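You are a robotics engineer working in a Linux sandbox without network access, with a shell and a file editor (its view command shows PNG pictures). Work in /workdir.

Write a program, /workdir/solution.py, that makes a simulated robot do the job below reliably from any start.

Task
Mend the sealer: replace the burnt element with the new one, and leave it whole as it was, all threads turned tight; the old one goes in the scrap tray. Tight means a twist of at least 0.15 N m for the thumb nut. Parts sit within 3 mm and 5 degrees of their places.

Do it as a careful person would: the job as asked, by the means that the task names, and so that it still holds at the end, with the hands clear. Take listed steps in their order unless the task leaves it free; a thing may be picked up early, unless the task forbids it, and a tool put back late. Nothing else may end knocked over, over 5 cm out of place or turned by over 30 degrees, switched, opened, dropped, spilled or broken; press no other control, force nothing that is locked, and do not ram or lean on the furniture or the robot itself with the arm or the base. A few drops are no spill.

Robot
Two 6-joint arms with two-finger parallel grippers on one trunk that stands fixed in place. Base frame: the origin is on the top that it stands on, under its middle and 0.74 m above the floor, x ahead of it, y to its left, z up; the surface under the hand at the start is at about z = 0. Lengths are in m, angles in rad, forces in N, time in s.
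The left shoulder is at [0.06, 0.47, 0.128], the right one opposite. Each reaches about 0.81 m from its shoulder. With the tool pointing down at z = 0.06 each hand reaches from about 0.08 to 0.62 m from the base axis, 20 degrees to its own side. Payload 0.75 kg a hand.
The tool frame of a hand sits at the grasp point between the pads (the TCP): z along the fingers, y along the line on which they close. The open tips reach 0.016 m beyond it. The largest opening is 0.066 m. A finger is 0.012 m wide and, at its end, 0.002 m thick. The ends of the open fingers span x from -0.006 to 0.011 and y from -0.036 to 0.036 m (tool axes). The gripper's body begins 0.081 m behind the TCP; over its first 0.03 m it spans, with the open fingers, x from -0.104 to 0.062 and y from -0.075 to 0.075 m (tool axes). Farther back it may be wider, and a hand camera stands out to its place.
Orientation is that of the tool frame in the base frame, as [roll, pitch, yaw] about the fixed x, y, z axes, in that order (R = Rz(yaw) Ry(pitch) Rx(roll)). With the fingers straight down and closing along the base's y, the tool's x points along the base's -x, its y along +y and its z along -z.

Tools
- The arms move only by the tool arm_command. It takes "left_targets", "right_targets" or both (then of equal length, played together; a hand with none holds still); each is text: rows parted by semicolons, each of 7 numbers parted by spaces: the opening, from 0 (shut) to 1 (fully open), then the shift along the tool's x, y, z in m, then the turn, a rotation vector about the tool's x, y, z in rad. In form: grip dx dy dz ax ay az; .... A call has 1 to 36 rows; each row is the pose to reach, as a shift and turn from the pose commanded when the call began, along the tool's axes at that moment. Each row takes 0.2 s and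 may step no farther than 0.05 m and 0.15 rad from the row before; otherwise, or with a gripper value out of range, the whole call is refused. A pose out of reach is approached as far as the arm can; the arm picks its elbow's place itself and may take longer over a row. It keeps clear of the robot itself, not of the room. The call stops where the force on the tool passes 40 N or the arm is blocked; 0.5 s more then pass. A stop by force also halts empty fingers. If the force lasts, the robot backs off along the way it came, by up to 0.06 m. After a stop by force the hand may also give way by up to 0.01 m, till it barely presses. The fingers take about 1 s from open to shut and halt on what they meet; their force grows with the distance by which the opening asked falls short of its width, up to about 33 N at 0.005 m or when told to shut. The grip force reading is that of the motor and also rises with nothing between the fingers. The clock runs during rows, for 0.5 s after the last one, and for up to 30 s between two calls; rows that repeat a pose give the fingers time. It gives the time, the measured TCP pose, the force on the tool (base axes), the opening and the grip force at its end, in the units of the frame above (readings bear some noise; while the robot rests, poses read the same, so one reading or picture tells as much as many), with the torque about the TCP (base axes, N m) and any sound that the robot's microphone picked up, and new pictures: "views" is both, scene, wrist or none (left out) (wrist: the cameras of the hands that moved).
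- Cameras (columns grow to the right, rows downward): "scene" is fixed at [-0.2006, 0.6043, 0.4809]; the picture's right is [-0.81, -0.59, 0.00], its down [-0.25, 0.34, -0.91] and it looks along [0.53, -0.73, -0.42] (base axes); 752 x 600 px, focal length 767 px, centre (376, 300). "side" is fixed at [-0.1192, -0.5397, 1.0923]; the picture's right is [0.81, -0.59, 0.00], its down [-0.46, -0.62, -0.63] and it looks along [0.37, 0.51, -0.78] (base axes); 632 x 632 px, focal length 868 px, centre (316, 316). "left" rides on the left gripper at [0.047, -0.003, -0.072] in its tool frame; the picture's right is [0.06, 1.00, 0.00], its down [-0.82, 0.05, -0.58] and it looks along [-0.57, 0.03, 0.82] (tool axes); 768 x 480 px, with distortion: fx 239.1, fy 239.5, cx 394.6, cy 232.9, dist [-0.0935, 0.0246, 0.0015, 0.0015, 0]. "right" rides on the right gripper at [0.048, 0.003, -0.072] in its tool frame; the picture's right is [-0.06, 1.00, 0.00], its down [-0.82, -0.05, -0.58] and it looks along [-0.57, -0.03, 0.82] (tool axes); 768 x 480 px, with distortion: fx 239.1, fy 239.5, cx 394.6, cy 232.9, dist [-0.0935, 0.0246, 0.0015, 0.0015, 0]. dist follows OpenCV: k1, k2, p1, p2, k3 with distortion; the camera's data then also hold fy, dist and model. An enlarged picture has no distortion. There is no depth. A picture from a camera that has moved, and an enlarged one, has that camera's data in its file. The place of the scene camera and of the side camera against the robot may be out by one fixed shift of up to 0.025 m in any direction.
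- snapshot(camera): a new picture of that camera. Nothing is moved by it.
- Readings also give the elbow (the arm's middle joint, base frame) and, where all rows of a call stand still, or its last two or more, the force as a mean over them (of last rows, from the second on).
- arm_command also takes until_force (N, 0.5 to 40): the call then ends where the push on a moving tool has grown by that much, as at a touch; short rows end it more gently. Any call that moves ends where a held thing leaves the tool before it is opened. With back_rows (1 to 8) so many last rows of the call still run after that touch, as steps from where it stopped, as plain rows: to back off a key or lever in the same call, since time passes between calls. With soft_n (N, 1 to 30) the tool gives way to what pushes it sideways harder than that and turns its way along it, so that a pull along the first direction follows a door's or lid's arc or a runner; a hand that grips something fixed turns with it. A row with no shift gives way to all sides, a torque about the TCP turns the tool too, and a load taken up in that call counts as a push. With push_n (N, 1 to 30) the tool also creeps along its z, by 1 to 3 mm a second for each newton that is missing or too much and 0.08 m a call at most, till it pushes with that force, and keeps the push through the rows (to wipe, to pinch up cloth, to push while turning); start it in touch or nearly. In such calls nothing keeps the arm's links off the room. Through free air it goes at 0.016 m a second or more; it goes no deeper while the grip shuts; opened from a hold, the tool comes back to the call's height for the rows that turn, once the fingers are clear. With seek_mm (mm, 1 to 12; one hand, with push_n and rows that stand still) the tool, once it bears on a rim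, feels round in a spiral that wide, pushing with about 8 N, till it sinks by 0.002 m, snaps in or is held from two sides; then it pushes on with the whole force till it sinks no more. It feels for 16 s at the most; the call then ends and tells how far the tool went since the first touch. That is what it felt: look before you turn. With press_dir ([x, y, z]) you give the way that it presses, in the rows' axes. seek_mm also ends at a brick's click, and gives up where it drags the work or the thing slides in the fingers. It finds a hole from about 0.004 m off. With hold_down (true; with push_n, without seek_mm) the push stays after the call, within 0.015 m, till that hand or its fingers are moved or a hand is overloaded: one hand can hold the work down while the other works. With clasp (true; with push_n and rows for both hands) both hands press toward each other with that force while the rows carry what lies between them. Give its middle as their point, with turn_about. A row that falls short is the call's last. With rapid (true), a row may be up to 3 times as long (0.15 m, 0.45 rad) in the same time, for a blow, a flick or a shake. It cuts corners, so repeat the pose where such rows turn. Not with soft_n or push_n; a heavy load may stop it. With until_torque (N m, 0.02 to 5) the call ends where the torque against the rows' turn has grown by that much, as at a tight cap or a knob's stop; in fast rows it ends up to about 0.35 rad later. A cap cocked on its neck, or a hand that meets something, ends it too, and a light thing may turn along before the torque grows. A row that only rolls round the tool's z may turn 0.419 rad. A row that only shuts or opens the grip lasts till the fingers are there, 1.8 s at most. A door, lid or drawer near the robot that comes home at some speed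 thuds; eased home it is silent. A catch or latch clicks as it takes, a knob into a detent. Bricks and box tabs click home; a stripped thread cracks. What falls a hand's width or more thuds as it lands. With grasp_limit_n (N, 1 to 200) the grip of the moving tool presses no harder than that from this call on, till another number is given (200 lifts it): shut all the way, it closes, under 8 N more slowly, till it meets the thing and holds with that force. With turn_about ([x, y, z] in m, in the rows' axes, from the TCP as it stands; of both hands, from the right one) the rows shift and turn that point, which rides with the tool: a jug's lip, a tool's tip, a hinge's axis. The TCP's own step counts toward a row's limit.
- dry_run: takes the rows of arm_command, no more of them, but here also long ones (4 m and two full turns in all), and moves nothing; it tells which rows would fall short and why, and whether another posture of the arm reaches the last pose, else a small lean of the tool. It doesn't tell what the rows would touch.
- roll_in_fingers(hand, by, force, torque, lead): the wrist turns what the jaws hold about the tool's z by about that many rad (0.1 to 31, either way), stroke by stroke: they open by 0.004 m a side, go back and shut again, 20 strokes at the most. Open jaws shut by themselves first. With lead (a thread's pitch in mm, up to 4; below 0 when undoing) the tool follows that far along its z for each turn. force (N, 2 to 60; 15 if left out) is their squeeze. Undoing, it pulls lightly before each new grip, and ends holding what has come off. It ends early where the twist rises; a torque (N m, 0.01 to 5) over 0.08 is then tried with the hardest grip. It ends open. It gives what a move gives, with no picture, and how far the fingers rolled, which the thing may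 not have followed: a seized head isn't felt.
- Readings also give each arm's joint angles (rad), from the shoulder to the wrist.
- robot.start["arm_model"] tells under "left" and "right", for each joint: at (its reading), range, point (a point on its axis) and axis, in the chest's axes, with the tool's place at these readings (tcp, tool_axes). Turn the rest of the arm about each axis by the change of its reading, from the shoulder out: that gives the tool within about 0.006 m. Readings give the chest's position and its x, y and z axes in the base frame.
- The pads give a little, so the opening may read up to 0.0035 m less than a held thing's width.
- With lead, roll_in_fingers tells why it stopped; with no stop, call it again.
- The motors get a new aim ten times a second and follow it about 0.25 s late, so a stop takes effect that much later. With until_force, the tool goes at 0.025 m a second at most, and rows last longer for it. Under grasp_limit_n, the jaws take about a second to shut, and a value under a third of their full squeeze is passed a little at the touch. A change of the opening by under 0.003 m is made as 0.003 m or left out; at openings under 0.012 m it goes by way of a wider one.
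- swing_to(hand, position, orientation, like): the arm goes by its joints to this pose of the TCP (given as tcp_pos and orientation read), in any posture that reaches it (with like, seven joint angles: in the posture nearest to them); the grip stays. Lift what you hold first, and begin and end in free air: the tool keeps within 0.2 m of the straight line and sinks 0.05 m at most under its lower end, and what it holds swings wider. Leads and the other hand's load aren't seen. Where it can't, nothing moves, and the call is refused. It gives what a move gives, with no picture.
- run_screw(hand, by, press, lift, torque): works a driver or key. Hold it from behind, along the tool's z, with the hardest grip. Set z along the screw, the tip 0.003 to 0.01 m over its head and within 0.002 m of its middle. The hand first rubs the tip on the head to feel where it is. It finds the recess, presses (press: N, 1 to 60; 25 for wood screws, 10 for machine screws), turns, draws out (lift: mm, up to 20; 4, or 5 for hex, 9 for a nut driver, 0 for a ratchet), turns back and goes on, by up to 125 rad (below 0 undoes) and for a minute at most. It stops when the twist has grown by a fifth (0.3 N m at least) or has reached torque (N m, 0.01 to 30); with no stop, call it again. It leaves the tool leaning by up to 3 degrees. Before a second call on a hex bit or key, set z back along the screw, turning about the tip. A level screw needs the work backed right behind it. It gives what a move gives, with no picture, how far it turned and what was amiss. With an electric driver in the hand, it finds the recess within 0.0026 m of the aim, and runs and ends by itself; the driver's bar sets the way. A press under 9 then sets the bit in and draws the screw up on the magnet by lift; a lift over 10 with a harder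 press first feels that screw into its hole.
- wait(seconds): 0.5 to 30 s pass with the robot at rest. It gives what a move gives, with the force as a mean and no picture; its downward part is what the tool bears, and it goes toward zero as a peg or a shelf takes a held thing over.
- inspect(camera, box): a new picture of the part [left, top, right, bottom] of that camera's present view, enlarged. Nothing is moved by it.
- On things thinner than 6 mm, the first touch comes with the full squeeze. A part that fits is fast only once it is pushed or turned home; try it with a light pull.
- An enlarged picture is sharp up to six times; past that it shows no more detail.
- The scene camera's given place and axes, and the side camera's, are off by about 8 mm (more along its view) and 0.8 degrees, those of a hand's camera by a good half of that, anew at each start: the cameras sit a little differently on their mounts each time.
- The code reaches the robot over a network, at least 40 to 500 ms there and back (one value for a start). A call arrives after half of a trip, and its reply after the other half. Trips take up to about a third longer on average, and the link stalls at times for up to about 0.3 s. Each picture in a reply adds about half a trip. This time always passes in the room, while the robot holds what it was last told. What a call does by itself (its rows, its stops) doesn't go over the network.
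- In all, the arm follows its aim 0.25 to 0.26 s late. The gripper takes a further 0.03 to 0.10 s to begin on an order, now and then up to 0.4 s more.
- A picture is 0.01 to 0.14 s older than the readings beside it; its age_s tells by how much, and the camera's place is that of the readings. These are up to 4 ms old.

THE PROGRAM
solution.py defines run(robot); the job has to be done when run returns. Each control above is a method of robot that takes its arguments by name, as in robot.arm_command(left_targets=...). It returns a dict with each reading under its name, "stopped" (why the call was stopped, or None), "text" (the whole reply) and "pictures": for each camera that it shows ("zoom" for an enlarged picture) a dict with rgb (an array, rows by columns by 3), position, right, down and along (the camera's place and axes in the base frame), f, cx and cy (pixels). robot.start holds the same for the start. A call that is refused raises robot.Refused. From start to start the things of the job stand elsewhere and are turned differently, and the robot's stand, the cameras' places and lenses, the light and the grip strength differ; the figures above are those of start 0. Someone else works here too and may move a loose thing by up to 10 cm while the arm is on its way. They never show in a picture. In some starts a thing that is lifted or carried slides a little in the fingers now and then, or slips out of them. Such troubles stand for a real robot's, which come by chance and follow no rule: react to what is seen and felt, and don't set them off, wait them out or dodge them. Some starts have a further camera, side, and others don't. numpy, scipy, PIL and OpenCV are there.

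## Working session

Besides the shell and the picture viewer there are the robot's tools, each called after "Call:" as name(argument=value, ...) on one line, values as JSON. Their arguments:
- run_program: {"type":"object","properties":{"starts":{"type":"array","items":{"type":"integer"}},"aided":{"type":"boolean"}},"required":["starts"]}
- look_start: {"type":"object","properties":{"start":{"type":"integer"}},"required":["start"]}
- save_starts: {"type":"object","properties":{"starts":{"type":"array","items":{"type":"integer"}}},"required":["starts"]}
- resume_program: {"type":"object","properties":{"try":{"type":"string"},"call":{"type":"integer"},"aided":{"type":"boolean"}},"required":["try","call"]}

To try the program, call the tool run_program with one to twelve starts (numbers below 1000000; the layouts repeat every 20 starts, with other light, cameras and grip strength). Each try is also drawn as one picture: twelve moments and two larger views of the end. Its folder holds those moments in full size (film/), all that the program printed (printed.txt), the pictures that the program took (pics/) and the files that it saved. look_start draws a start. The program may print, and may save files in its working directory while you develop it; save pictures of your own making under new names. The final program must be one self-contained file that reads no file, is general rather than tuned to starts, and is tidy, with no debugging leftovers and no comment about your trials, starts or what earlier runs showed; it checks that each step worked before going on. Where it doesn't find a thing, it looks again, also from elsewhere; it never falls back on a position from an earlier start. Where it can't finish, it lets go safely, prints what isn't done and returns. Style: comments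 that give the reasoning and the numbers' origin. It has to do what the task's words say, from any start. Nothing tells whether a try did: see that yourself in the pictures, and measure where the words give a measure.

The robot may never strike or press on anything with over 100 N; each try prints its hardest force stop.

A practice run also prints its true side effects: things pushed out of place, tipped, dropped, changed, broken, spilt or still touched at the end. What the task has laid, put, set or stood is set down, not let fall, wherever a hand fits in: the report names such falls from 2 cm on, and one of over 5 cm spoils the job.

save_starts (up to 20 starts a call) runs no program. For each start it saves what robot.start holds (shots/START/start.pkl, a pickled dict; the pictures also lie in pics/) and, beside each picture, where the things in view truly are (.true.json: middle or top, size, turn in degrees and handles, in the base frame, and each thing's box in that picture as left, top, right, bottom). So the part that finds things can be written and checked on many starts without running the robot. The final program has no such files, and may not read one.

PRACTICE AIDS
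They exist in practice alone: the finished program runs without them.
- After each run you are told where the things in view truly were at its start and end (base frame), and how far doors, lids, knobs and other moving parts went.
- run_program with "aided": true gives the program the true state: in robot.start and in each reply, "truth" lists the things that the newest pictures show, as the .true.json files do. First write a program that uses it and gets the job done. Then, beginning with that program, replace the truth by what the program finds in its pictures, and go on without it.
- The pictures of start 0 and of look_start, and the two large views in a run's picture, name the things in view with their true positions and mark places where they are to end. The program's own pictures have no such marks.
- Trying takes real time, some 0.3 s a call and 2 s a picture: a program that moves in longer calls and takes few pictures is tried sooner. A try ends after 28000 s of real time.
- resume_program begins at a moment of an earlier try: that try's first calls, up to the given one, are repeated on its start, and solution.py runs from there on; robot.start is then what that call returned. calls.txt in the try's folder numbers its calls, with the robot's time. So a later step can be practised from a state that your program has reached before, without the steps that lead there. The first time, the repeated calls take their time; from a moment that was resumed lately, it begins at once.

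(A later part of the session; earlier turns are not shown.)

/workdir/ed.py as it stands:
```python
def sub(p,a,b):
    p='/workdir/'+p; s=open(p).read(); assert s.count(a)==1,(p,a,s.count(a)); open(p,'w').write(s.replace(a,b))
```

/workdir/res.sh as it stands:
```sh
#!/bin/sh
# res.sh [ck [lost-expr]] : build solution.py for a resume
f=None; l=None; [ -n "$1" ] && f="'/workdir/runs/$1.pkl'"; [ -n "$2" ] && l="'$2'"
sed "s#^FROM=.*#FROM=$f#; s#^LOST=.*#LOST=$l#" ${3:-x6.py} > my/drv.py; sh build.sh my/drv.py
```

```bash
cd /workdir && sed -n 201,400p src/d_hand.py; sed -n 1,230p src/e_job.py
```

```text
            self.mount = inv(fit.pose) @ view.camera
        return fit.share > 0.85

    def camera(self, state):
        return self.tool_at(self.q, state) @ self.seat(state)

    def slope(self, placed):
        """How a thing at this pose would seem to shift and turn for an error in each part of the state."""
        seen = inv(placed) @ self.camera(self.state)
        return np.stack([six(seen @ inv(self.camera(self.state + 1e-5 * e)) @ placed) / 1e-5 for e in np.eye(24)], 1)

    def doubt_about(self, placed):
        slope = self.slope(placed)
        return slope @ self.doubt @ slope.T

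    def learn(self, view, fit):
        """Learn where the hand truly is from a fit in the view just taken, whose spread included the hand's doubt.
        Gives the fitted pose as the corrected hand sees it."""
        gain = self.doubt @ self.slope(fit.expected).T @ np.linalg.inv(fit.prior)
        self.state = self.state + gain @ six(inv(fit.expected) @ fit.pose)
        self.doubt = self.doubt - gain @ (fit.prior - fit.spread) @ gain.T
        seen, view.camera = inv(view.camera) @ fit.pose, self.camera(self.state)
        return view.camera @ seen

    def rebase(self, sealer):
        """Take note that the sealer has been found at this pose, and not where it was thought to be."""
        self.from_base = inv(sealer) @ small(self.state[12:18]) @ self.from_base
        self.state[12:18] = 0
        self.jolted(8 * MM)

    def jolted(self, shift=1.5 * MM):
        """The sealer is light: any touch may have moved it by about so much."""
        self.doubt[12:18, 12:18] += spread_of([shift, shift, 0], [0, 0, shift / 0.15])

    # -- moving --

    def anchor(self):
        """Rows count from the commanded pose, which no reading tells: at the start and after a stop it lies
        millimetres off the arm's. A swing to the pose that is read, in free air, makes it known."""
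        if not self.anchored:
            self.commanded = self.read
            self.take(self.robot.swing_to(
                hand=self.side, position=self.read[:3, 3].tolist(), like=self.angles,
                orientation=Rotation.from_matrix(self.read[:3, :3]).as_euler('xyz').tolist()))
            note('anchor', ps(inv(self.commanded) @ self.read), self.reply['text'][:200].replace('\n', '|'))  # DEV
            self.anchored = True

    def send(self, poses, opening=None):
        """Play commanded poses (as the robot reads them): a row each, or more where a step is too long."""
        self.opening = self.opening if opening is None else min(1.0, opening / FULL_GAP)
        steps = []
        for a, b in zip([self.commanded] + poses, poses):
            step = six(inv(a) @ b)
            only_rolls = abs(step[[0, 1, 3, 4]]).max() < 1e-4
            count = 1 + int(max(np.linalg.norm(step[:3]) / 0.045, np.linalg.norm(step[3:]) / (0.4 if only_rolls else 0.14)))
            steps += [a @ small(step * (k + 1) / count) for k in range(count)]
        while steps:
            rows, steps = [np.round(six(inv(self.commanded) @ p), 6) for p in steps[:36]], steps[36:]
            text = '; '.join(' '.join(f'{v:.6f}' for v in (self.opening, *row)) for row in rows)
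            reply = self.robot.arm_command(**{self.side + '_targets': text})
            self.take(reply)
            self.commanded = self.commanded @ small(rows[-1])
            if reply['stopped']:
                note('STOP', reply['stopped'])  # DEV
                self.commanded, self.anchored = self.read, False
                raise Setback(f'the {self.side} hand was {reply["stopped"]}')

    def command(self, q, way):
        """The pose to command for joint angles. Each joint's command runs ahead by its friction on the side to which
        it is going (`way` 1 or -1); with 0 it is commanded to the middle of its friction, and stays stuck."""
        weight = self.chain.weight(q)
        self.last = q - self.SAG * weight - self.bias + way * (self.FRICTION + self.LOADED_FRICTION * abs(weight))  # DEV
        return self.chain.forward(q - self.SAG * weight - self.bias + way * (self.FRICTION + self.LOADED_FRICTION * abs(weight)))

    def follow(self, route, opening=None):
        """Pass through joint angles."""
        way, poses = np.zeros(6), []
        for a, b in zip([self.q] + route, route):
            way = np.clip(way + (b - a) / 0.004, -1, 1)
            poses.append(self.command(b, way))
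        self.send(poses + poses[-1:], opening)
        watch(self, route)  # DEV
        MOVES.append((self.side, route[-1], way, self.last, self.q, len(route), route[-1] - route[max(0, len(route) - 3)], True))  # DEV

    def move(self, *goals, step=25 * MM, opening=None):
        """Go in straight lines through true poses; the wrist turns as the joints do."""
        route = [self.q]
        for goal in goals:
            a, b = route[-1], self.must_reach(goal)
            first, last = self.chain.forward(a)[:3, 3], self.chain.forward(b)[:3, 3]
            turn = max(np.linalg.norm((self.chain.jacobian(q) @ (b - a))[3:]) for q in (a, b))
            count = 1 + int(max(np.linalg.norm(last - first) / step, turn / 0.12))
            for u in np.arange(1, count + 1) / count:
                near = a + (b - a) * u
                q = self.chain.inverse(pose(first + (last - first) * u, self.chain.forward(near)[:3, :3]), near)
                route.append(near if q is None else q)
            route.append(b)  # a row of rest, or the trailing arm would cut the corner
        self.follow(route[1:-1], opening)

    def sunk(self, q, depth):
        """The joint angles after the tool has sunk. At the sealer's height the shoulder alone swings it nearly
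        straight down, while the other joints stay stuck and so keep its aim. Lower down it takes all of them."""
        jacobian = self.chain.jacobian(q)
        swing = jacobian[:3, SHOULDER]
        if np.linalg.norm(swing[:2]) < 0.2 * abs(swing[2]) or q[ELBOW] < 0.8:
            return q - np.eye(6)[SHOULDER] * depth / swing[2]
        return q - np.linalg.solve(jacobian, np.eye(6)[2]) * depth

    def over(self, goal, height):
        """The joint angles from which the tool sinks by this height to a pose."""
        return self.sunk(self.must_reach(goal), -height)

    def sink(self, depth, step=2 * MM):
        count = 1 + int(abs(depth) / step)
        self.follow([self.sunk(self.q, depth * (k + 1) / count) for k in range(count)])

    def grip(self, gap):
        """Set the fingers to a gap while the joints rest in the middle of their friction."""
        self.follow([self.q], gap)

    def settle(self, wanted, tolerance, about=(0, 0, 0), tries=12):
        """Bring the joints to angles, within a tolerance for the shift and turn of the point `about`.

        A joint sticks until its command is several milliradians off and then jumps, so it cannot take a small step.
        The joints that help most back off and come in again, while the others stay stuck where they are."""
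        for attempt in range(tries + 1):
            q = self.q
            slope = np.kron(np.eye(2), self.from_base[:3, :3]) @ self.chain.jacobian(q, about) / np.array(tolerance)[:, None]
            error = slope @ (wanted - q)
            if np.linalg.norm(error) < 1 + 0.07 * attempt or attempt == tries:
                return
            options = []
            for moving in itertools.product((False, True), repeat=6):
                if any(moving):
                    moving, change = np.array(moving), np.zeros(6)
                    change[moving] = np.linalg.lstsq(slope[:, moving], error, rcond=None)[0]
                    cost = np.sum((error - slope @ change) ** 2) + np.sum((slope * self.SCATTER * moving) ** 2)
                    options.append((cost, moving, change))
            _, moving, change = min(options, key=lambda option: option[0])
            # A short step is made by going past the mark and coming back; the shoulder does so from above.
            short = abs(change) < self.RUN_UP
            way = np.where((change < 0) ^ short, -1, 1)
            way[SHOULDER] = 1 if short[SHOULDER] else way[SHOULDER]
            way, mark = way * moving, q + change
            away = self.command(np.where(short, mark - way * self.RUN_UP, q), np.where(short, -way, way))
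            there = self.command(mark, way)
            last = self.last  # DEV
            self.send([away, away, self.command(mark - way * 0.003, way), there, there])
            self.bias = np.clip(self.bias + 0.12 * np.clip(self.q - mark, -0.008, 0.008), -0.008, 0.008)
            SETTLES.append((self.side, q, change, way, short, last, self.q, self.bias.copy()))  # DEV
            detail('  settle %.1f' % np.linalg.norm(error), mm(change), 'miss', mm(self.q - q - change), '-> %.1f' % np.linalg.norm(slope @ (wanted - self.q)))  # DEV

    def roll(self, angle, bearing=0.0, advance=0.0, step=0.35):
        """Turn the wrist alone to a joint angle. With bearing 1 the shoulder is about to slide down, with -1 up;
        the command advances along the fingers during the turn."""
        first, turn = self.command(self.q, bearing * np.eye(6)[SHOULDER]), angle - self.q[ROLL]
        count = 1 + int(abs(turn) / step)
        before = self.place  # DEV
        self.send([first @ flat(advance * u * Z, turn * u) for u in np.r_[np.arange(count + 1) / count, 1]])
        if abs(turn) > 1: detail('  roll %.1f gap %.1f' % (turn, self.gap * 1e3), mm(self.place - before), self.force)  # DEV
        if self.opening > 0 and turn > 1:
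            self.idle_twists.append(self.twist)

# ---------------------------------------------------------------------------------------------
# The things
# ---------------------------------------------------------------------------------------------

LEANS = -35 * DEG, 45 * DEG  # at which the gripper's housing, and its camera, still clear the table by 2 cm

# How far a part may be from where it was last seen: flat on a known level, flat at any height, anyhow,
# anyhow on the table, and on its thread.
FLAT = spread_of([5 * MM, 5 * MM, 0.7 * MM], np.array([0.3, 0.3, 5]) * DEG)
LEVEL = FLAT + spread_of(8 * MM * Z, 0)
ASKEW = spread_of(5 * MM, 7 * DEG)
ON_TABLE = spread_of([5 * MM, 5 * MM, 1 * MM], 7 * DEG)
ON_THREAD = spread_of([0.2 * MM, 0.2 * MM, 8 * MM], np.array([0.5, 0.5, 12]) * DEG)


class Part:
    """A thing that lies somewhere in the sealer's frame, or rides in a hand."""

    swing, blur = 90 * DEG, 2.5 * MM  # through what turn, and how finely, it is searched for
    end, lean = 1, 0.0  # how it is to be taken
    toppled = False  # whether it was not upright when it was last taken

    def __init__(self, name, edges, boxes, placed, levels=(), seen=True):
        """`levels` are the heights that its top may have when it lies flat."""
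        self.name, self.edges, self.boxes, self.levels = name, edges, boxes, levels
        self.hand, self.held, self.first_held, self.lying = None, None, None, placed
        self.level = placed[2, 3]  # the height of its top where what it lies on fixes that; None if it lies askew
        self.seen, self.seated = seen, False
        self.tried = []  # the grasps that have failed since it was last held

    @property
    def pose(self):
        return self.lying if self.hand is None else self.hand.tool @ self.held

    @pose.setter
    def pose(self, placed):
        if self.hand is None:
            self.lying = placed
        else:
            self.held = inv(self.hand.tool) @ placed

    @property
    def place(self):
        return self.pose[:3, 3]

    def lowest(self, placed):
        return min(apply(placed, corners_of(low_and_high))[:, 2].min() for low_and_high in self.boxes)

    def shape(self, placed):
        """The edges to know it by, when it has about this pose."""
        return self.edges

    def expected(self):
        """Where it should be, and the spread of that."""
        if self.hand:
            return self.hand.tool @ self.first_held, self.loose
        if self.level is not None:
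            return levelled(self.pose, self.level), FLAT
        if self.lowest(self.pose) > 8 * MM:
            return self.pose, ASKEW
        to_own_axes = np.kron(np.eye(2), self.pose[:3, :3].T)
        return raised(self.pose, -self.lowest(self.pose)), to_own_axes @ ON_TABLE @ to_own_axes.T

    def guesses(self, placed):
        """Where a fit should begin. Long edges say nothing of a slide along them, or a rocking in the fingers."""
        pivot = pose(-self.end * self.offset * Y)
        rocked = [pivot @ pose(axes=rot(angle * DEG * X)) @ inv(pivot) for angle in (-3.5, 3.5) if self.hand]
        return [placed @ change for change in [pose(slide * MM * Y) for slide in (0, -4, 4, -9, 9)] + rocked]

    def upright_at(self, placed):
        """The level pose nearest to one."""
        return levelled(placed, placed[2, 3])

    def sightings(self, view, around, radius, swing, hidden):
        """Level poses near one at which a picture shows something like it."""
        edges = self.edges(apply(inv(around), view.camera[:3, 3]))
        return search(view, edges, around, radius, swing, self.blur, hidden)

    def falls(self, placed):
        """How it may lie after a fall, if it was sighted at this level pose."""
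        return [placed]

    def looks_upright(self, eye):
        """Whether, seen from this point in its frame, it looks the same as from over its top."""
        return False

    def grasp_options(self):
        """Each way to take it: its end, the tool's lean, and how awkward that is."""
        return [(1, 0.0, 0)]

    def hold(self):
        """The tool's pose on the part. The fingers close across it, off its middle and toward one `end`,
        so that the camera looks down the hole there."""
        return downward([0, -self.end * self.offset, TIP - self.bite], self.end * 90 * DEG)

    def grasp(self, hand):
        """The tool's pose for taking it. A leaning tool rolls the part square to its pads as they shut."""
        middle = pose(self.boxes[0][0, 2] / 2 * Z)
        return self.pose @ middle @ pose(axes=rot(-self.lean * Y)) @ inv(middle) @ self.hold()

    def gripped(self):
        return self.hand is not None and self.hand.opening == 0 and abs(self.hand.gap - self.width) < 4 * MM

    def taken_by(self, hand):
        self.held = self.first_held = inv(self.hold())
        self.hand, self.seated, self.tried = hand, False, []

    def left_at(self, level, seated=False):
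        self.lying, self.hand, self.level, self.seated = self.pose, None, level, seated
        self.end, self.lean = type(self).end, 0.0

    def tool_for(self, placed):
        """The tool's pose that brings the held part to a pose."""
        return placed @ inv(self.held)

    def error(self):
        """How far its holes are from their places at the worst, sideways and upward."""
        apart = apply(self.pose, self.holes) - apply(self.seat, self.holes)
        return np.linalg.norm(apart[:, :2], axis=1).max(), apart[:, 2].max()

    def in_place(self):
        sideways, upward = self.error()
        return sideways < 3 * MM and upward < 2.5 * MM and tilt_of(self.pose) < 5 * DEG


# Of each kind of part: `bite` is how far the fingertips reach below its top; that is as far as there is room, since
# things may slide in the fingers. It meets its pins or studs at `entry` above its seat, and then goes down by `drop`.
# `tolerance` is for its shift and turn on the way there, and is less than half of the play. `loose` is how far it may
# sit from its usual place in the fingers.

class Tray(Part):
    blur, offset = 5 * MM, 0.0

    def in_place(self):
        return False


class Element(Part):
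    width, opening, bite, offset = 14 * MM, 30 * MM, 7.5 * MM, 40 * MM
    seat, holes = flat([0, 0, 73 * MM]), ELEMENT_HOLES
    entry = drop = PIN_TOP - 64 * MM
    aside = flat([24 * MM, 0, 67 * MM])
    loose = spread_of([0.7 * MM, 5 * MM, 3 * MM], np.array([4, 0.7, 0.8]) * DEG)
    tolerance = [0.7 * MM, 0.7 * MM, 2 * MM, 1.2 * DEG, 2 * DEG, 0.45 * DEG]

    def grasp_options(self):
        """Stretched over the sealer, the right elbow comes down by the lever. The other end of the element,
        or a lean of the tool toward the robot, keeps it clear."""
        return [(end, lean * DEG, abs(lean) / 5) for end in (1, -1) for lean in range(-5, 21, 5)]


class Cover(Part):
    swing = 180 * DEG
    width, opening, bite, offset = 25 * MM, 40 * MM, 13 * MM, 20 * MM
    seat, holes = flat([0, 0, 77 * MM]), COVER_HOLES
    entry = drop = STUD_TOP - 58 * MM
    aside = flat([-0.135, 0, 19 * MM])
    loose = spread_of([0.7 * MM, 5 * MM, 3 * MM], np.array([4, 2, 0.8]) * DEG)
    tolerance = [0.8 * MM, 0.8 * MM, 2 * MM, 1.2 * DEG, 1.5 * DEG, 0.6 * DEG]


class Nut(Part):
    swing, blur, width, end, offset = 0.0, 5 * MM, 25 * MM, 0, 0.0
    holes = np.zeros((1, 3))
    entry, drop = STUD_TOP - 61 * MM, 4.5 * MM  # the thread begins 4.5 mm below the stud's tip
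    tolerance = [0.55 * MM, 0.55 * MM, 2 * MM, 1.5 * DEG, 1.5 * DEG, 20 * DEG]

    def __init__(self, name, stud, aside):
        self.seat, self.aside, self.tight = flat(stud + 79 * MM * Z), flat([*aside, 18 * MM]), True
        super().__init__(name, nut_edges, [NUT * [0.95, 0.95, 1]], self.seat, np.array([18, 79, 88]) * MM)

    def at_stud(self):
        return np.linalg.norm(self.place - self.seat[:3, 3]) < 15 * MM

    @property
    def opening(self):
        """At its stud, a finger opened any wider would not pass between it and the cover's channel."""
        return 31 * MM if self.at_stud() else 42 * MM

    @property
    def bite(self):
        """At its stud, the fingers thicken into the channel if their tips go lower than 71 mm."""
        return np.clip(self.place[2] - 71 * MM, 8 * MM, 13 * MM) if self.at_stud() else 13 * MM

    @property
    def loose(self):
        return ASKEW if self.toppled else spread_of([3 * MM, 0.7 * MM, 4 * MM], np.array([1.5, 1.5, 8]) * DEG)

    def lowest(self, placed):
        rims = [radius * ring(24) + height * Z for radius, *heights in (KNOB, COLLAR) for height in heights]
        return apply(placed, np.concatenate(rims))[:, 2].min()

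    def shape(self, placed):
        toppled = self.toppled if self.hand else tilt_of(placed) > 12 * DEG
        return nut_outline if toppled else nut_edges

    def expected(self):
        if self.seated:
            return flat([*self.seat[:2, 3], self.place[2]], yaw_of(self.pose)), ON_THREAD
        return super().expected()

    def guesses(self, placed):
        turns = (0, 10, -10) if self.shape(placed) is nut_edges else (0,)
        return [placed @ flat([0, 0, 0], turn * DEG) for turn in turns]

    def upright_at(self, placed):
        return flat(apply(placed, KNOB_MIDDLE) - KNOB_MIDDLE)

    def sightings(self, view, around, radius, swing, hidden):
        """However it lies, it shows as a brass spot round the middle of its knob."""
        spot = Edges()
        spot.circle((0, 0, 0), 12 * MM, brass, 24)
        places = search(view, spot, flat(apply(around, KNOB_MIDDLE)), radius, 0, self.blur, hidden)
        return [placed @ pose(-KNOB_MIDDLE) for placed in places[:2]]

    def falls(self, placed):
        """On the rims of collar and knob, on its side, against something, or upside down."""
        turns = [tilt * DEG * axis for tilt, count in ((47, 12), (90, 12), (135, 8), (180, 1)) for axis in ring(count)]
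        return [placed @ pose(KNOB_MIDDLE, rot(turn)) @ pose(-KNOB_MIDDLE) for turn in turns]

    def looks_upright(self, eye):
        return unit(eye)[2] < -np.cos(18 * DEG)

    def grasp_options(self):
        """`end` counts twelfths of a turn. A toppled nut is best taken so that the tool can lean far to right it."""
        tilt = tilt_of(self.pose)
        ends = {0: 0, 6: 4} if 12 * DEG < tilt < 165 * DEG else {end: abs(end) / 2 for end in range(-5, 7)}
        leans = {LEANS[0]: 0, 0.0: 8} if tilt > 65 * DEG else {0.0: 0}
        return [(end, lean, ends[end] + leans[lean]) for end in ends for lean in leans
```

```bash
cd /workdir && sed -n 231,560p src/e_job.py
```

```text
                if lean == 0 or end == 0 or tilt > 165 * DEG]

    def hold(self):
        """On two of its flats."""
        return downward([0, 0, TIP - self.bite], 15 * DEG)

    def grasp(self, hand):
        tilt, yaw = tilt_of(self.pose), hand.facing + self.end * 30 * DEG
        if tilt < 12 * DEG:
            return downward(self.place + (TIP - self.bite) * Z, yaw + wrapped(yaw_of(self.pose) + 15 * DEG, 30 * DEG))
        if tilt < 165 * DEG:
            yaw = np.arctan2(self.pose[1, 2], self.pose[0, 2]) + self.end * 30 * DEG
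        # The knob's middle comes between the pads, 7 mm from their tips if these stay 3 mm above the ground.
        tool = downward(apply(self.pose, KNOB_MIDDLE), yaw, self.lean) @ pose([-2 * MM, 0, 7 * MM - TIP])
        return raised(tool, max(0, self.lowest(self.pose) + 3 * MM - apply(tool, TIP_CORNERS)[:, 2].min()))

    def taken_by(self, hand):
        self.toppled, held = tilt_of(self.pose) > 12 * DEG, inv(hand.tool) @ self.pose
        super().taken_by(hand)
        if self.toppled:
            self.held = self.first_held = held

    def tool_for(self, placed):
        """An upright nut may be turned any way; the hand keeps its camera toward its shoulder."""
        turn = 0 if self.toppled else self.hand.facing + np.pi - yaw_of(placed @ inv(self.held))
        return placed @ flat([0, 0, 0], turn) @ inv(self.held)

    def in_place(self):
        """It is on its stud, whether on the thread or not."""
        sideways, upward = self.error()
        return sideways < 3 * MM and upward < 9 * MM and tilt_of(self.pose) < 12 * DEG


# ---------------------------------------------------------------------------------------------
# The job
# ---------------------------------------------------------------------------------------------

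ROUGHLY = [1.2 * MM, 1.2 * MM, 2.2 * MM, 2 * DEG, 2 * DEG, 2 * DEG]  # tolerance of a grasp
TRAVEL = 135 * MM  # height of the grasp point at which fingers and load clear the nuts by 2 cm
STROKE = 2.75      # the wrist rolls from -3.05 to 3.05 rad; the rest is kept for finding the nut's flats
TIGHT = 0.25       # N m: the 0.15 asked for, and three times the scatter of the reading


class Job:
    def __init__(self, robot):
        self.robot = robot
        self.left, self.right, self.working = Hand(robot, 'left'), Hand(robot, 'right'), None
        self.sealer = Part('sealer', sealer_edges, [BODY], np.eye(4))
        self.hinge = [Part('posts', None, [POSTS], np.eye(4)), Part('lever', None, [LEVER], LEVER_OPEN)]
        self.cover = Cover('cover', cover_edges, [CHANNEL, FLANGE], Cover.seat, np.array([19, 77]) * MM)
        self.nuts = [Nut('thumb nut at the hinge', STUDS[0], (-0.118, -0.14)),
                     Nut('thumb nut at the front', STUDS[1], (-0.168, -0.14))]
        self.burnt = Element('burnt element', burnt_element_edges, [ELEMENT], Element.seat, np.array([13, 70]) * MM)
        # Until they have been seen, these two poses only say on which side of the sealer the search begins.
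        self.fresh = Element('new element', new_element_edges, [ELEMENT], flat([0.13, 0, 0]), np.array([25, 9, 70]) * MM, False)
        self.tray = Tray('scrap tray', tray_edges, TRAY_WALLS, flat([0, 0.24, 0], 90 * DEG), [25 * MM], False)
        self.loose = [self.cover, self.burnt, self.fresh, self.tray, *self.nuts]
        self.things = [self.sealer, *self.hinge, *self.loose]
        for part in (self.cover, self.burnt, *self.nuts):
            part.seated = True

    # -- seeing --

    def hidden(self, points, eye, itself=None):
        """Which points other things hide from the eye."""
        hidden = np.zeros(len(points), bool)
        for part in self.things:
            if part is not itself and part.seen:
                to_part = inv(part.pose)
                for low, high in part.boxes:
                    hidden |= behind(apply(to_part, points), apply(to_part, eye), low - MM * (X + Y), high + MM * (X + Y))
        return hidden

    def in_sight(self, part, placed, whole=None):
        """The part's shape, at about this pose, less the edges that are hidden."""
        def shape(eye):
            edges = (whole or part.shape(placed))(eye)
            return edges.keep(~self.hidden(apply(placed, edges.points), apply(placed, eye), part))
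        return shape

    def landmarks(self, eye, with_cover=True):
        """What a hand steers by: the sealer with its tight nuts, and the cover while that sits on it."""
        edges = self.in_sight(self.sealer, np.eye(4))(eye)
        fixed = [(nut, nut.seat, round_nut_edges) for nut in self.nuts if nut.tight]
        for part, placed, shape in fixed + [(self.cover, self.cover.pose, None)] * (with_cover and self.cover.seated):
            edges.include(self.in_sight(part, placed, shape)(apply(inv(placed), eye)), placed)
        return edges

    def look(self, hand, with_cover=True):
        """Take a picture and steer by the sealer in it. The view is `steady` if the sealer was found there."""
        def fit_sealer():
            spread = hand.doubt_about(np.eye(4))
            reach = np.clip(3 * np.sqrt(np.trace(spread[:3, :3])) * 239 / view.camera[2, 3], 6, 30)
            return Fit([view], partial(self.landmarks, with_cover=with_cover), np.eye(4), spread, reach)

        view = hand.view()
        fit, doubt = fit_sealer(), hand.doubt.copy()
        if fit.share < 0.85 and fit.visible > 50:
            hand.jolted(8 * MM)  # perhaps the sealer has been moved
            other = fit_sealer()
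            if other.share > 0.85 and other.count > 1.15 * fit.count:
                note('  SEALER MOVED %.2f %d' % (fit.share, fit.count))  # DEV
                fit = other
            else:
                hand.doubt = doubt
        view.steady = fit.share > 0.6 and fit.count > (12 if fit.share > 0.9 else 25)
        old = hand.place  # DEV
        shown('look', view, hand, fit)  # DEV
        if view.steady:
            hand.learn(view, fit)
        note('look', len(LOG) - 1, hand.side[0], '%.2f %d' % (fit.share, fit.count), 'moved', mm(hand.place - old), tl(hand.tool), 'gap %.1f' % (hand.gap * 1e3), sealer_truth(self.robot))  # DEV
        return view

    def fit_part(self, hand, part, view, expected, spread, reach=8, shape=None):
        """The best fit of a part that should be near a pose; a held one is sought where it was last."""
        placed = part.pose if part.hand else expected
        if not part.hand:
            spread = spread + hand.doubt_about(expected)
        shape = self.in_sight(part, placed, shape)
        fit = best_of(Fit([view], shape, expected, spread, reach, guess) for guess in part.guesses(placed))
        for twin in self.loose:
            if type(twin) is type(part) and twin is not part and twin.seen and np.linalg.norm(twin.place - fit.pose[:3, 3]) < 12 * MM:
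                fit.share = fit.merit = 0
        return fit

    def seek(self, hand, part, view, around, radius, swing, reach):
        """The best fit of a loose part within a radius of a level pose. It is taken to lie flat on that level,
        unless that fits poorly and a fall explains the picture better. The fit's `level` is None then."""
        def best(poses, spread, shape=None):
            return best_of(self.fit_part(hand, part, view, placed, spread, reach, shape) for placed in poses)

        places = part.sightings(view, around, radius, swing, lambda points: self.hidden(points, view.camera[:3, 3], part))
        fit = best(places, FLAT)
        fit.level = around[2, 3]
        if fit.share < 0.85:
            other = best(places, LEVEL)
            if other.share < 0.85:
                fallen = best([fall for placed in places for fall in part.falls(placed)], ASKEW)
                note('    flat %.2f %d level %.2f %d fallen %.2f %d' % (fit.share, fit.count, other.share, other.count, fallen.share, fallen.count))  # DEV
                if not part.looks_upright(apply(inv(fallen.pose), view.camera[:3, 3])) and \
                        fallen.merit > 1.15 * best(places, LEVEL, part.shape(fallen.pose)).merit:
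                    other = fallen
            if other.merit > 1.15 * fit.merit:
                fit, other.level = other, None
        return fit

    def measure(self, hand, part, view):
        """See exactly where a part is that is about where it should be."""
        expected, spread = part.expected()
        fit = self.fit_part(hand, part, view, expected, spread)
        fit.level = part.level
        if fit.share < 0.8:
            if part.hand or part.seated:
                hand.jolted(3 * MM * part.seated)
                other = self.fit_part(hand, part, view, expected, spread, 20)
                other.level = part.level
            else:
                other = self.seek(hand, part, view, part.upright_at(expected), 25 * MM, part.swing / 6, 8)
            fit = best_of([fit, other])
        good = fit.share > (0.55 if fit.level is None else 0.62) and fit.count > 25
        shown(part.name, view, None, fit)  # DEV
        old = part.pose  # DEV
        if good:
            part.pose, part.level, part.seen = fit.pose if part.hand else hand.learn(view, fit), fit.level, True
        note('  measure' if good else '  MISS', part.name, '%.2f %d' % (fit.share, fit.count), ps(part.pose if good else fit.pose), 'ASKEW' * (fit.level is None), 'moved', mm(fit.pose[:3, 3] - old[:3, 3]), 'held ' + ps(inv(part.first_held) @ part.held) if part.hand else '', truth_of(self.robot, part))  # DEV
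        return good

    def check(self, hand, *parts):
        """Look, and see that the parts are about where they were. A held part that the lamp's glare hides
        is taken to sit as before, as long as the fingers stand at its width."""
        view = self.look(hand)
        for part in parts:
            if not (view.steady if part is self.sealer else self.measure(hand, part, view) or part.gripped()):
                part.seen = part is self.sealer
                raise Setback(f'the {part.name} is not where it was')

    def find_sealer(self, views, expected, radius):
        """The sealer's level pose in the frame of the views' cameras, or None."""
        top = Edges()
        top.rectangle(*BODY, 0, blue)
        fits = [Fit([view], self.landmarks, raised(placed, -50 * MM), spread_of([0.02, 0.02, 0.01], [0.015, 0.015, 0.1]), 16)
                for view in views
                for placed in search(view, top, raised(expected, 50 * MM), radius, 40 * DEG, 7 * MM)]
        best = best_of(fits)
        note('sealer', '%.2f %d' % (best.share, best.count), ps(best.pose))  # DEV
        return levelled(best.pose, 0) if best.share > 0.65 and best.merit > 55 else None

    def vantages(self, hand):
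        """Places to look from that keep clear of the sealer's lever, each with the spot that it sees best."""
        y = -0.04 if hand is self.right else 0.1
        places = [((-0.01, y), downward([-0.02, y, 0.185])),
                  ((-0.13, y), downward([-0.125, y, 0.175])),
                  ((-0.15, y - 0.06), downward([-0.16, y - 0.06, 0.15], hand.facing)),
                  ((0.14, y), downward([0.03, y, 0.15], 0, 30 * DEG)),
                  ((0.15, y - 0.06), downward([0.08, y + 0.04, 0.15], -60 * DEG)),
                  ((0.15, y + 0.12), downward([0.04, y + 0.04, 0.15], 45 * DEG, 20 * DEG))]
        if hand is self.right:
            places += [((-0.16, -0.22), downward([-0.17, -0.22, 0.15], hand.facing)),
                       ((-0.13, 0.12), downward([-0.14, 0.08, 0.175]))]
        else:
            places += [((0, 0.22), downward([0.02, 0.22, 0.18], -90 * DEG)),
                       ((0, 0.33), downward([0.02, 0.33, 0.18], -90 * DEG))]
        return [(np.array(spot), hand.within_reach(goal)) for spot, goal in places]

    def survey(self, hand):
        """Bring a hand over the sealer and find out where it is."""
        for _, goal in self.vantages(hand)[:4]:
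            self.travel(hand, goal, FULL_GAP if hand.opening > 0 else None)
            hand.anchor()
            found = self.find_sealer([hand.view()], np.eye(4), 0.14)
            if found is not None:
                hand.rebase(found)
                if self.look(hand).steady:
                    return
        raise Setback('the sealer cannot be seen')

    def find(self, part, hand):
        """If a part has been lost from sight, look for it from one place after another, the nearest first."""
        if part.seen:
            return
        self.use(hand)
        for spot, goal in sorted(self.vantages(hand), key=lambda place: np.linalg.norm(place[0] - part.place[:2])):
            self.travel(hand, goal, FULL_GAP if hand.opening > 0 else None)
            view = self.look(hand)
            fits = []
            for level in part.levels:
                around = flat([*spot, level], 90 * DEG if part is self.tray else 0)
                fits.append(self.seek(hand, part, view, around, 0.18, part.swing, 5))
                note('  find', part.name, mm(level), '%.2f %d' % (fits[-1].share, fits[-1].count), ps(fits[-1].pose), 'ASKEW' * (fits[-1].level is None), truth_of(self.robot, part))  # DEV
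                if fits[-1].share > 0.85 and fits[-1].count > 0.7 * len(part.edges(Z).points):
                    break
            fit = best_of(fits)
            shown(part.name, view, None, fit)  # DEV
            if fit.share > 0.7 and fit.count > 0.45 * len(part.edges(Z).points):
                part.pose, part.level, part.seen = hand.learn(view, fit), fit.level, True
                part.seated = part.in_place()
                return
        raise Setback(f'the {part.name} cannot be found')

    # -- handling --

    def travel(self, hand, goal, opening=None):
        """Up, across and down to a pose."""
        height = max(TRAVEL, min(hand.place[2], goal[2, 3]))
        way = [raised(t, height - t[2, 3]) for t in (hand.tool, goal) if t[2, 3] < height - 5 * MM] + [goal]
        hand.move(*[hand.within_reach(t) for t in way], opening=opening)

    def park(self, hand):
        self.travel(hand, downward([-0.14, -0.16, 0.19], 90 * DEG) if hand is self.right else downward([-0.1, 0.32, 0.22]))

    def use(self, hand):
        """One hand works at a time, and the other waits out of its way."""
        if hand is not self.working:
            self.park(self.working)
            self.working = hand
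            self.survey(hand)
        return hand

    def room(self, hand, tool, part):
        """How far the arm keeps from the edges of all other things when it takes a part with this pose of the tool;
        little or less if it can hardly reach it."""
        q = hand.joints_for(tool)
        if q is None:
            return -1
        edges = np.concatenate([apply(other.pose, wire_frame(low_and_high)) for other in self.things
                                if other.seen and other is not part for low_and_high in other.boxes])
        play = min(q[ELBOW] - 0.35, hand.chain.range[ROLL, 1] - abs(q[ROLL]) - 0.05)  # 0.2 rad of it count as 16 mm
        return min([0.08 * play] + [distance(solid, edges) for solid in hand.solids(q, part.opening)])

    def choose_grasp(self, part, hands):
        """Of the grasps with room enough, the plainest. Gives the hand for it, and the room."""
        def merit(option):
            hand, (part.end, part.lean, awkward) = option
            room = min(self.room(hand, raised(part.grasp(hand), height), part) for height in (0, 45 * MM))
            awkward += (part.end * hand.facing < 0) + (hand is not self.working) + 3 * part.tried.count((part.end, part.lean))
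            return min(room, 15 * MM) - awkward * MM, room

        choice = max(itertools.product(hands, part.grasp_options()), key=merit)
        note('grasp', choice[0].side, choice[1], mm(merit(choice)))  # DEV
        return choice[0], merit(choice)[1]

    def draw_clear(self, hand, part):
        """The fingers are too thick to close on a long part that lies by the sealer's side. Turned across it and
        leaning until their edge is plumb, they are slim enough to press on its top and draw it away."""
        yaw = wrapped(yaw_of(part.pose), np.pi)
        across = rot(yaw * Z) @ X
        side = np.sign(across @ (part.place - BODY.mean(0)))

        def pressing(height):
            return downward(part.place + height * Z, yaw, (-12 if side > 0 else 20) * DEG) @ pose(-TIP_CORNERS[:2].mean(0))

        self.travel(hand, pressing(60 * MM), 15 * MM)
        self.check(hand, part)
        hand.move(pressing(10 * MM), step=10 * MM)
        self.check(hand, part)
        hand.move(pressing(-5 * MM), *[pose(side * 45 * MM * across) @ pressing(height) for height in (-5 * MM, 15 * MM)], step=4 * MM)
        part.seen = False

    def let_go(self, hand, part, level):
        hand.grip(part.opening)
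        part.left_at(level, part.seated)
        hand.jolted()
        hand.sink(-part.bite - 8 * MM, 4 * MM)

    def close_on(self, hand, part):
        """Bring the open fingers round a part, looking at it all the way, and shut them. If it has been moved
        meanwhile, or lies otherwise than it seemed, this is broken off, and False is given."""
        def as_planned():
            self.check(hand, part)
            change = abs(twist(planned, part.grasp(hand)))
            return change[:3].max() < 12 * MM and change[3:].max() < 35 * DEG

        planned, hover = part.grasp(hand), part.bite + 9 * MM
        self.travel(hand, raised(planned, 45 * MM), part.opening)
        if not as_planned():
            return False
        hand.move(hand.tool_at(hand.over(part.grasp(hand), hover)), step=10 * MM)
        if not as_planned():
            return False
        hand.settle(hand.over(part.grasp(hand), hover), ROUGHLY)
        hand.sink(hand.place[2] - part.grasp(hand)[2, 3], 3 * MM)
        # From this near, fingers and glare may hide the part; then the last sight of it stands.
        if self.measure(hand, part, self.look(hand)) and np.linalg.norm((part.grasp(hand) - planned)[:3, 3]) > 15 * MM:
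            return False
        hand.settle(hand.must_reach(part.grasp(hand)), ROUGHLY)
        note('  grasp off by', ps(inv(part.grasp(hand)) @ hand.tool))  # DEV
        hand.grip(0)
        hand.jolted()
        note('  gap', mm(hand.gap))  # DEV
        if abs(hand.gap - part.width) > 4 * MM:
```

```bash
cd /workdir && sed -n 561,860p src/e_job.py
```

```text
            raise Setback(f'the fingers missed the {part.name}')
        return True

    def lift(self, hand, part, height):
        part.taken_by(hand)
        hand.sink(-height)
        hand.move(raised(hand.tool, 15 * MM), step=8 * MM)
        self.check(hand, part)

    def take(self, part, *hands):
        """Have a part upright in one of the hands, wherever and however it lies now."""
        for _ in range(12):
            if part.hand is not None and not part.toppled:
                return part.hand
            if part.hand is not None:
                self.tip_up(part.hand, part)
            self.find(part, hands[0])
            hand, room = self.choose_grasp(part, hands)
            if room < 1 * MM and part.offset and part.lowest(part.pose) < 8 * MM:
                self.draw_clear(self.use(hand), part)
            elif room < -8 * MM:  # the arm's solids are drawn that much too large
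                raise Setback(f'no hand has room to take the {part.name}')
            else:
                part.tried.append((part.end, part.lean))
                if self.close_on(self.use(hand), part):
                    self.lift(hand, part, part.entry + 3 * MM)
                else:
                    part.tried.pop()
        raise Setback(f'the {part.name} does not come upright into the hand')

    def tip_up(self, hand, nut):
        """Set a toppled nut down on the free table, with the tool leaning so as to right it. It then drops into the
        nearest pose in which it can rest; from over 120 degrees that would be upside down again."""
        spots = [downward([-0.14, -0.01, 0], hand.facing, lean) @ nut.held for lean in (0, *np.linspace(*LEANS, 17))]
        spot = min(spots, key=lambda spot: min(tilt_of(spot), 120 * DEG))
        self.set_down(hand, nut, raised(spot, -nut.lowest(spot)))

    def set_down(self, hand, part, spot, *beside):
        """Lay a held part at a spot. If it goes in the tray, the spot is given in the tray's frame."""
        def goal():
            return levelled(beside[0].pose, 0) @ spot if beside else spot

        self.travel(hand, raised(part.tool_for(goal()), TRAVEL - 25 * MM))
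        self.check(hand, part, *beside)
        hand.move(raised(part.tool_for(goal()), 30 * MM))
        self.check(hand, part)
        hand.move(hand.tool_at(hand.over(part.tool_for(goal()), 9 * MM)), step=7 * MM)
        hand.sink(part.lowest(part.pose) - part.lowest(spot) + 0.5 * MM)
        note('  set down', ps(inv(goal()) @ part.pose), hand.force)  # DEV
        self.let_go(hand, part, None if part.toppled else spot[2, 3])
        hand.move(raised(hand.tool, 70 * MM))
        if part.toppled:
            part.seen = False
        else:
            self.check(hand, *beside, part)

    def place_cover(self, hand):
        """The cover shifts by a millimetre in its holes. To serve as a landmark, it is measured afresh against the others."""
        hand.jolted(3 * MM)
        view = self.look(hand, with_cover=False)
        if view.steady:
            self.measure(hand, self.cover, view)

    def mount(self, hand, part):
        """Lower a held part over its pins or studs. If it fails twice, the aim is tried a little to each side."""
        for nudge in (0 * X, 0 * X, Y, -Y, X, -X):
            entry = pose(nudge * MM) @ raised(part.seat, part.entry)
            above = raised(part.tool_for(entry), 42 * MM)
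            if part is self.cover:  # from right above, it hides most of the sealer
                self.travel(hand, pose(-65 * MM * X) @ above)
                self.look(hand)
            self.travel(hand, above)
            if part is self.nuts[1]:
                self.place_cover(hand)
            elif part is not self.cover:
                hand.jolted(3 * MM)
            self.check(hand, self.sealer, part)
            hand.move(hand.tool_at(hand.over(part.tool_for(entry), 8 * MM)), step=8 * MM)
            for _ in range(6):
                self.check(hand, self.sealer, part)
                before = hand.q
                hand.settle(hand.over(part.tool_for(entry), 6 * MM), part.tolerance, part.held[:3, 3])
                if hand.q is before:
                    break
            gap = part.place[2] - entry[2, 3]
            note('  aim', ps(inv(entry) @ hand.tool_at(hand.sunk(hand.q, gap)) @ part.held), 'hover', mm(gap))  # DEV
            hand.sink(gap + part.drop + 2 * MM, 1.5 * MM)
            hand.jolted()
            self.check(hand, part)
            left = part.error()[1] - (part.entry - part.drop)
            note('  mounted' if left < 0.55 * part.drop else '  NOT MOUNTED', mm(left), hand.force)  # DEV
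            if left < min(0.55 * part.drop, 4 * MM):
                return
            hand.sink(-part.drop - 4 * MM)
        raise Setback(f'the {part.name} does not go on')

    def put_on(self, part, *hands):
        """Put the element or the cover in its place, and see that it sits there once it is let go."""
        self.find(part, hands[0])
        if not part.seated:
            hand = self.take(part, *hands)
            self.mount(hand, part)
            self.let_go(hand, part, part.seat[2, 3])
        self.check(self.working, part)
        note('  seated', mm(part.error()))  # DEV
        part.seated = part.in_place()
        if not part.seated:
            raise Setback(f'the {part.name} does not sit in its place')

    # -- turning nuts --

    def close_on_seated(self, hand, nut):
        nut.end, nut.lean = 0, 0.0
        if not self.close_on(hand, nut):
            raise Setback(f'the {nut.name} sits otherwise than it seemed')
        nut.tight = False

    def regrip(self, hand, nut, angle):
        """Open, roll the wrist back to about a joint angle, see where the nut has got to, and take it by its flats."""
        hand.grip(nut.opening)
        hand.roll(angle)
        hand.jolted()
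        if not self.measure(hand, nut, hand.view(nut.place, 140)):
            hand.roll(angle / 2)  # the lamp's glare may be off the nut from another side
            self.check(hand, nut)
        wanted = hand.must_reach(nut.grasp(hand))
        wanted[ROLL] = angle + wrapped(wanted[ROLL] - angle, 30 * DEG)
        hand.roll(wanted[ROLL])
        hand.settle(wanted, ROUGHLY)
        hand.grip(0)
        note('  nut in tool', mm(apply(inv(hand.tool), nut.place)), 'gap', mm(hand.gap))  # DEV
        if abs(hand.gap - nut.width) > 4 * MM:
            raise Setback(f'the fingers missed the {nut.name}')

    def unscrew(self, hand, nut):
        """Two strokes raise the nut by 1.75 mm, until it runs off its thread about 6 mm above its seat.
        When they have raised it by less than half of that, a last half turn can lift it."""
        heights = []
        while len(heights) < 3 or heights[-1] - heights[-3] > 0.8 * MM or heights[-1] < 4.5 * MM:
            if len(heights) >= 13:
                raise Setback(f'the {nut.name} does not come off')
            hand.roll(-STROKE)
            self.regrip(hand, nut, STROKE)
            heights.append(nut.error()[1])
        note('heights', mm(heights))  # DEV
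        hand.roll(0)
        hand.roll(-1.5, -1, -10 * MM, 0.14)
        nut.taken_by(hand)
        self.check(hand, nut)
        if nut.error()[1] < nut.entry - 1.5 * MM:
            hand.roll(hand.q[ROLL])
            nut.left_at(nut.place[2], seated=True)
            raise Setback(f'the {nut.name} is still on its thread')
        self.lift(hand, nut, 3 * MM)

    def screw_down(self, hand, nut):
        """Whole strokes, and short steps over the last 2.6 mm: the twist rises by 0.1 N m in 0.1 rad once the nut is
        home, and at about 0.55 N m the pads ride over its corners."""
        idle = np.median(hand.idle_twists)
        for _ in range(14):
            if nut.error()[1] > 2.6 * MM:
                hand.roll(STROKE, 1, 1 * MM)
                note('  stroke twist %.2f idle %.2f' % (hand.twist, idle))  # DEV
            else:
                twists = []  # DEV
                while hand.q[ROLL] < STROKE:
                    hand.roll(hand.q[ROLL] + (0.1 if hand.twist - idle > 0.07 else 0.25), 0.5)
                    twists.append(hand.twist)  # DEV
                    if hand.twist - idle > TIGHT:
                        note('twists', np.round(twists, 2))  # DEV
                        nut.tight = True
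                        return self.let_go(hand, nut, nut.place[2])
            self.regrip(hand, nut, -STROKE)
        raise Setback(f'the {nut.name} does not get tight')

    # -- the steps: each can be begun again from wherever a setback has left things --

    def find_the_sealer(self):
        pictures = self.robot.start['pictures']
        for _ in range(3):
            found = self.find_sealer([View(picture) for picture in pictures.values()], flat([0.3, 0, 0]), 0.2)
            if found is not None:
                for hand in (self.left, self.right):
                    hand.rebase(found)
                self.working = self.left
                return
            for hand in (self.left, self.right):
                hand.move(downward([0.16, hand.place[1], max(hand.place[2], 0.2) + 0.02]))
            pictures = {camera: self.robot.snapshot(camera=camera)['pictures'][camera] for camera in pictures}
        raise Setback('the sealer cannot be seen')

    def get_ready(self):
        """The black fingers show best against the bare table."""
        for hand, y in ((self.left, 0.25), (self.right, -0.05)):
            hand.anchor()
            for x, yaw in ((-0.14, 0), (-0.17, 0), (-0.14, hand.facing)):
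                self.travel(hand, downward([x, y, 0.2], yaw), FULL_GAP)
                if hand.find_fingers():
                    break
            else:
                raise Setback(f'the {hand.side} camera does not show its fingertips')
        self.check(self.use(self.right), self.sealer, self.cover)

    def take_nut_off(self, nut):
        hand = self.use(self.right)
        self.find(nut, hand)
        if nut.seated:
            self.close_on_seated(hand, nut)
            self.unscrew(hand, nut)
        self.set_down(self.take(nut, hand), nut, nut.aside)

    def take_cover_off(self):
        self.set_down(self.take(self.cover, self.right), self.cover, self.cover.aside)

    def scrap_element(self):
        def in_tray():
            corners = apply(inv(self.tray.pose) @ self.burnt.pose, corners_of(ELEMENT))
            return self.burnt.hand is None and (abs(corners[:, :2]) < TRAY[1, :2]).all() and (corners[:, 2] < 0).all()

        for part in (self.tray, self.burnt):
            self.find(part, self.left)
        if not in_tray():
            hand = self.take(self.burnt, self.left)
            self.set_down(hand, self.burnt, flat([0, 0, TRAY_FLOOR - ELEMENT[0, 2]]), self.tray)
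        if not in_tray():
            raise Setback('the burnt element is not in the tray')

    def put_nut_on(self, nut):
        hand = self.use(self.right)
        self.find(nut, hand)
        if not nut.seated:
            nut.tight = False
            self.mount(self.take(nut, hand), nut)
            off_axis = np.linalg.norm(apply(nut.held, [0 * Z, NUT[0] * Z])[:, :2], axis=1).max()
            nut.left_at(nut.place[2], seated=True)
            if off_axis > 3 * MM:  # it has slid in the fingers, and the wrist would crank it round the stud
                self.regrip(hand, nut, hand.q[ROLL])
        elif not nut.tight:
            self.close_on_seated(hand, nut)
        if not nut.tight:
            self.screw_down(hand, nut)
        self.travel(hand, self.vantages(hand)[0][1], FULL_GAP)
        self.place_cover(hand)
        self.check(hand, nut)
        note('  tight at', mm(nut.error()))  # DEV
        if nut.error()[1] > 2 * MM:
            nut.tight = False
            raise Setback(f'the {nut.name} is not down on the cover')

    def steps(self):
        return [('find the sealer', self.find_the_sealer),
                ('get the hands ready', self.get_ready),
                *[(f'take off the {nut.name}', partial(self.take_nut_off, nut)) for nut in self.nuts],
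                ('take off the cover', self.take_cover_off),
                ('put the burnt element in the scrap tray', self.scrap_element),
                ('put in the new element', partial(self.put_on, self.fresh, self.right, self.left)),
                ('put the cover back', partial(self.put_on, self.cover, self.right)),
                *[(f'screw the {nut.name} back on', partial(self.put_nut_on, nut)) for nut in self.nuts[::-1]],
                ('take the hands clear', lambda: self.park(self.working))]

    # -- when something has gone wrong --

    def load(self):
        """The part that the working hand still holds. One that has slipped out has to be looked for."""
        for part in self.loose:
            if part.hand is not None:
                if part.gripped():
                    return part
                part.left_at(None)
                part.seen = False
        return None

    def recover(self):
        """Come clear of whatever the hand is at, and find the sealer again."""
        hand = self.working
        if hand is not None:
            hand.take(self.robot.wait(seconds=1))
            hand.bias[:] = 0  # it may have been learnt while the hand bore on something
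            if self.load() is None and hand.opening == 0:
                hand.grip(min(hand.gap + 7 * MM, 31 * MM))
            if hand.place[2] < TRAVEL:
                hand.sink(-15 * MM)
            self.survey(hand)

    def give_up(self):
        """Lay down what is held, and take the hand clear."""
        if self.working is not None:
            for step in (self.recover,
                         lambda: self.load() and self.set_down(self.working, self.load(), self.load().aside),
                         lambda: self.park(self.working)):
                try:
                    step()
                except (Setback, self.robot.Refused) as trouble:
                    print(f'While stopping: {trouble}.')
```

```bash
cd /workdir && cat ed.py && PYTHONPATH=. python - <<'E'
from ed import sub
sub('src/e_job.py', """        for part, placed, shape in fixed + [(self.cover, self.cover.pose, None)] * (with_cover and self.cover.seated):
""", """        if with_cover and self.cover.seated:
            fixed.append((self.cover, self.cover.pose, cover_edges))
        for part, placed, shape in fixed:
""")
E
./res.sh 036_start16/ck_8 && grep -n "cover.seated" solution.py
```

```text
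def sub(p,a,b):
    p='/workdir/'+p; s=open(p).read(); assert s.count(a)==1,(p,a,s.count(a)); open(p,'w').write(s.replace(a,b))
1361:        if with_cover and self.cover.seated:
```

Call:
resume_program(try="036_start16", call=283, aided=true)

```text
start 16: the program ran to its end; ended at 864 s after 243 calls; force stops 0; side effects: none; picture: runs/038_start16/film.png
truly, at the start (base frame, m): new element middle [0.422, -0.157, 0.021], turned -106.0 degrees; element cover middle [0.278, -0.065, 0.067], turned -90.0 degrees; thumb nut middle [0.263, 0.005, 0.07], turned -90.0 degrees; thumb nut middle [0.263, -0.135, 0.07], turned -90.0 degrees; burnt element middle [0.297, -0.065, 0.069], turned -90.0 degrees; scrap top [0.327, 0.175, 0.004], turned -90.0 degrees; spare sealer arm middle [0.297, -0.35, 0.25], turned to 125.0 degrees (shut 0.0, open 125.0); spare sealer middle [0.291, -0.09, 0.056], turned -90.0 degrees; scrap tray middle [0.327, 0.175, 0.013], turned -90.0 degrees; element rest middle [0.422, -0.157, 0.008], turned -106.0 degrees; leaflet middle [0.627, -0.027, 0.133], turned -94.0 degrees; bottle cap middle [0.237, 0.405, 0.011], turned 90.0 degrees; refill bottle middle [0.327, 0.465, 0.07], turned -168.0 degrees; refill bottle middle [0.412, 0.465, 0.07], turned -121.0 degrees; bottle cap middle [0.237, 0.465, 0.011], turned 90.0 degrees
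truly, at the end (base frame, m): new element middle [0.297, -0.066, 0.069], turned -90.0 degrees; element cover middle [0.279, -0.064, 0.067], turned -90.0 degrees; thumb nut middle [0.263, 0.005, 0.07], turned 153.0 degrees; thumb nut middle [0.263, -0.135, 0.07], turned 131.0 degrees; burnt element middle [0.329, 0.176, 0.009], turned 0.0 degrees; scrap top [0.327, 0.175, 0.004], turned -90.0 degrees; spare sealer arm middle [0.297, -0.35, 0.25], turned to 125.0 degrees (shut 0.0, open 125.0); spare sealer middle [0.291, -0.09, 0.056], turned -90.0 degrees; bottle cap middle [0.237, 0.405, 0.011], turned 90.0 degrees; scrap tray middle [0.327, 0.175, 0.013], turned -90.0 degrees; refill bottle middle [0.327, 0.465, 0.07], turned -168.0 degrees; bottle cap middle [0.237, 0.465, 0.011], turned 90.0 degrees; element rest middle [0.422, -0.157, 0.008], turned -106.0 degrees; bottle cap middle [0.237, 0.525, 0.011], turned 90.0 degrees; refill bottle middle [0.412, 0.465, 0.07], turned -121.0 degrees; refill bottle middle [0.327, 0.55, 0.07], turned 98.0 degrees
truly, parts that move: spare sealer arm turns from 0 (shut) to 125 (open) degrees: 125 at the start, 125 to 125 on the way, 125 at the end
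DONE
```

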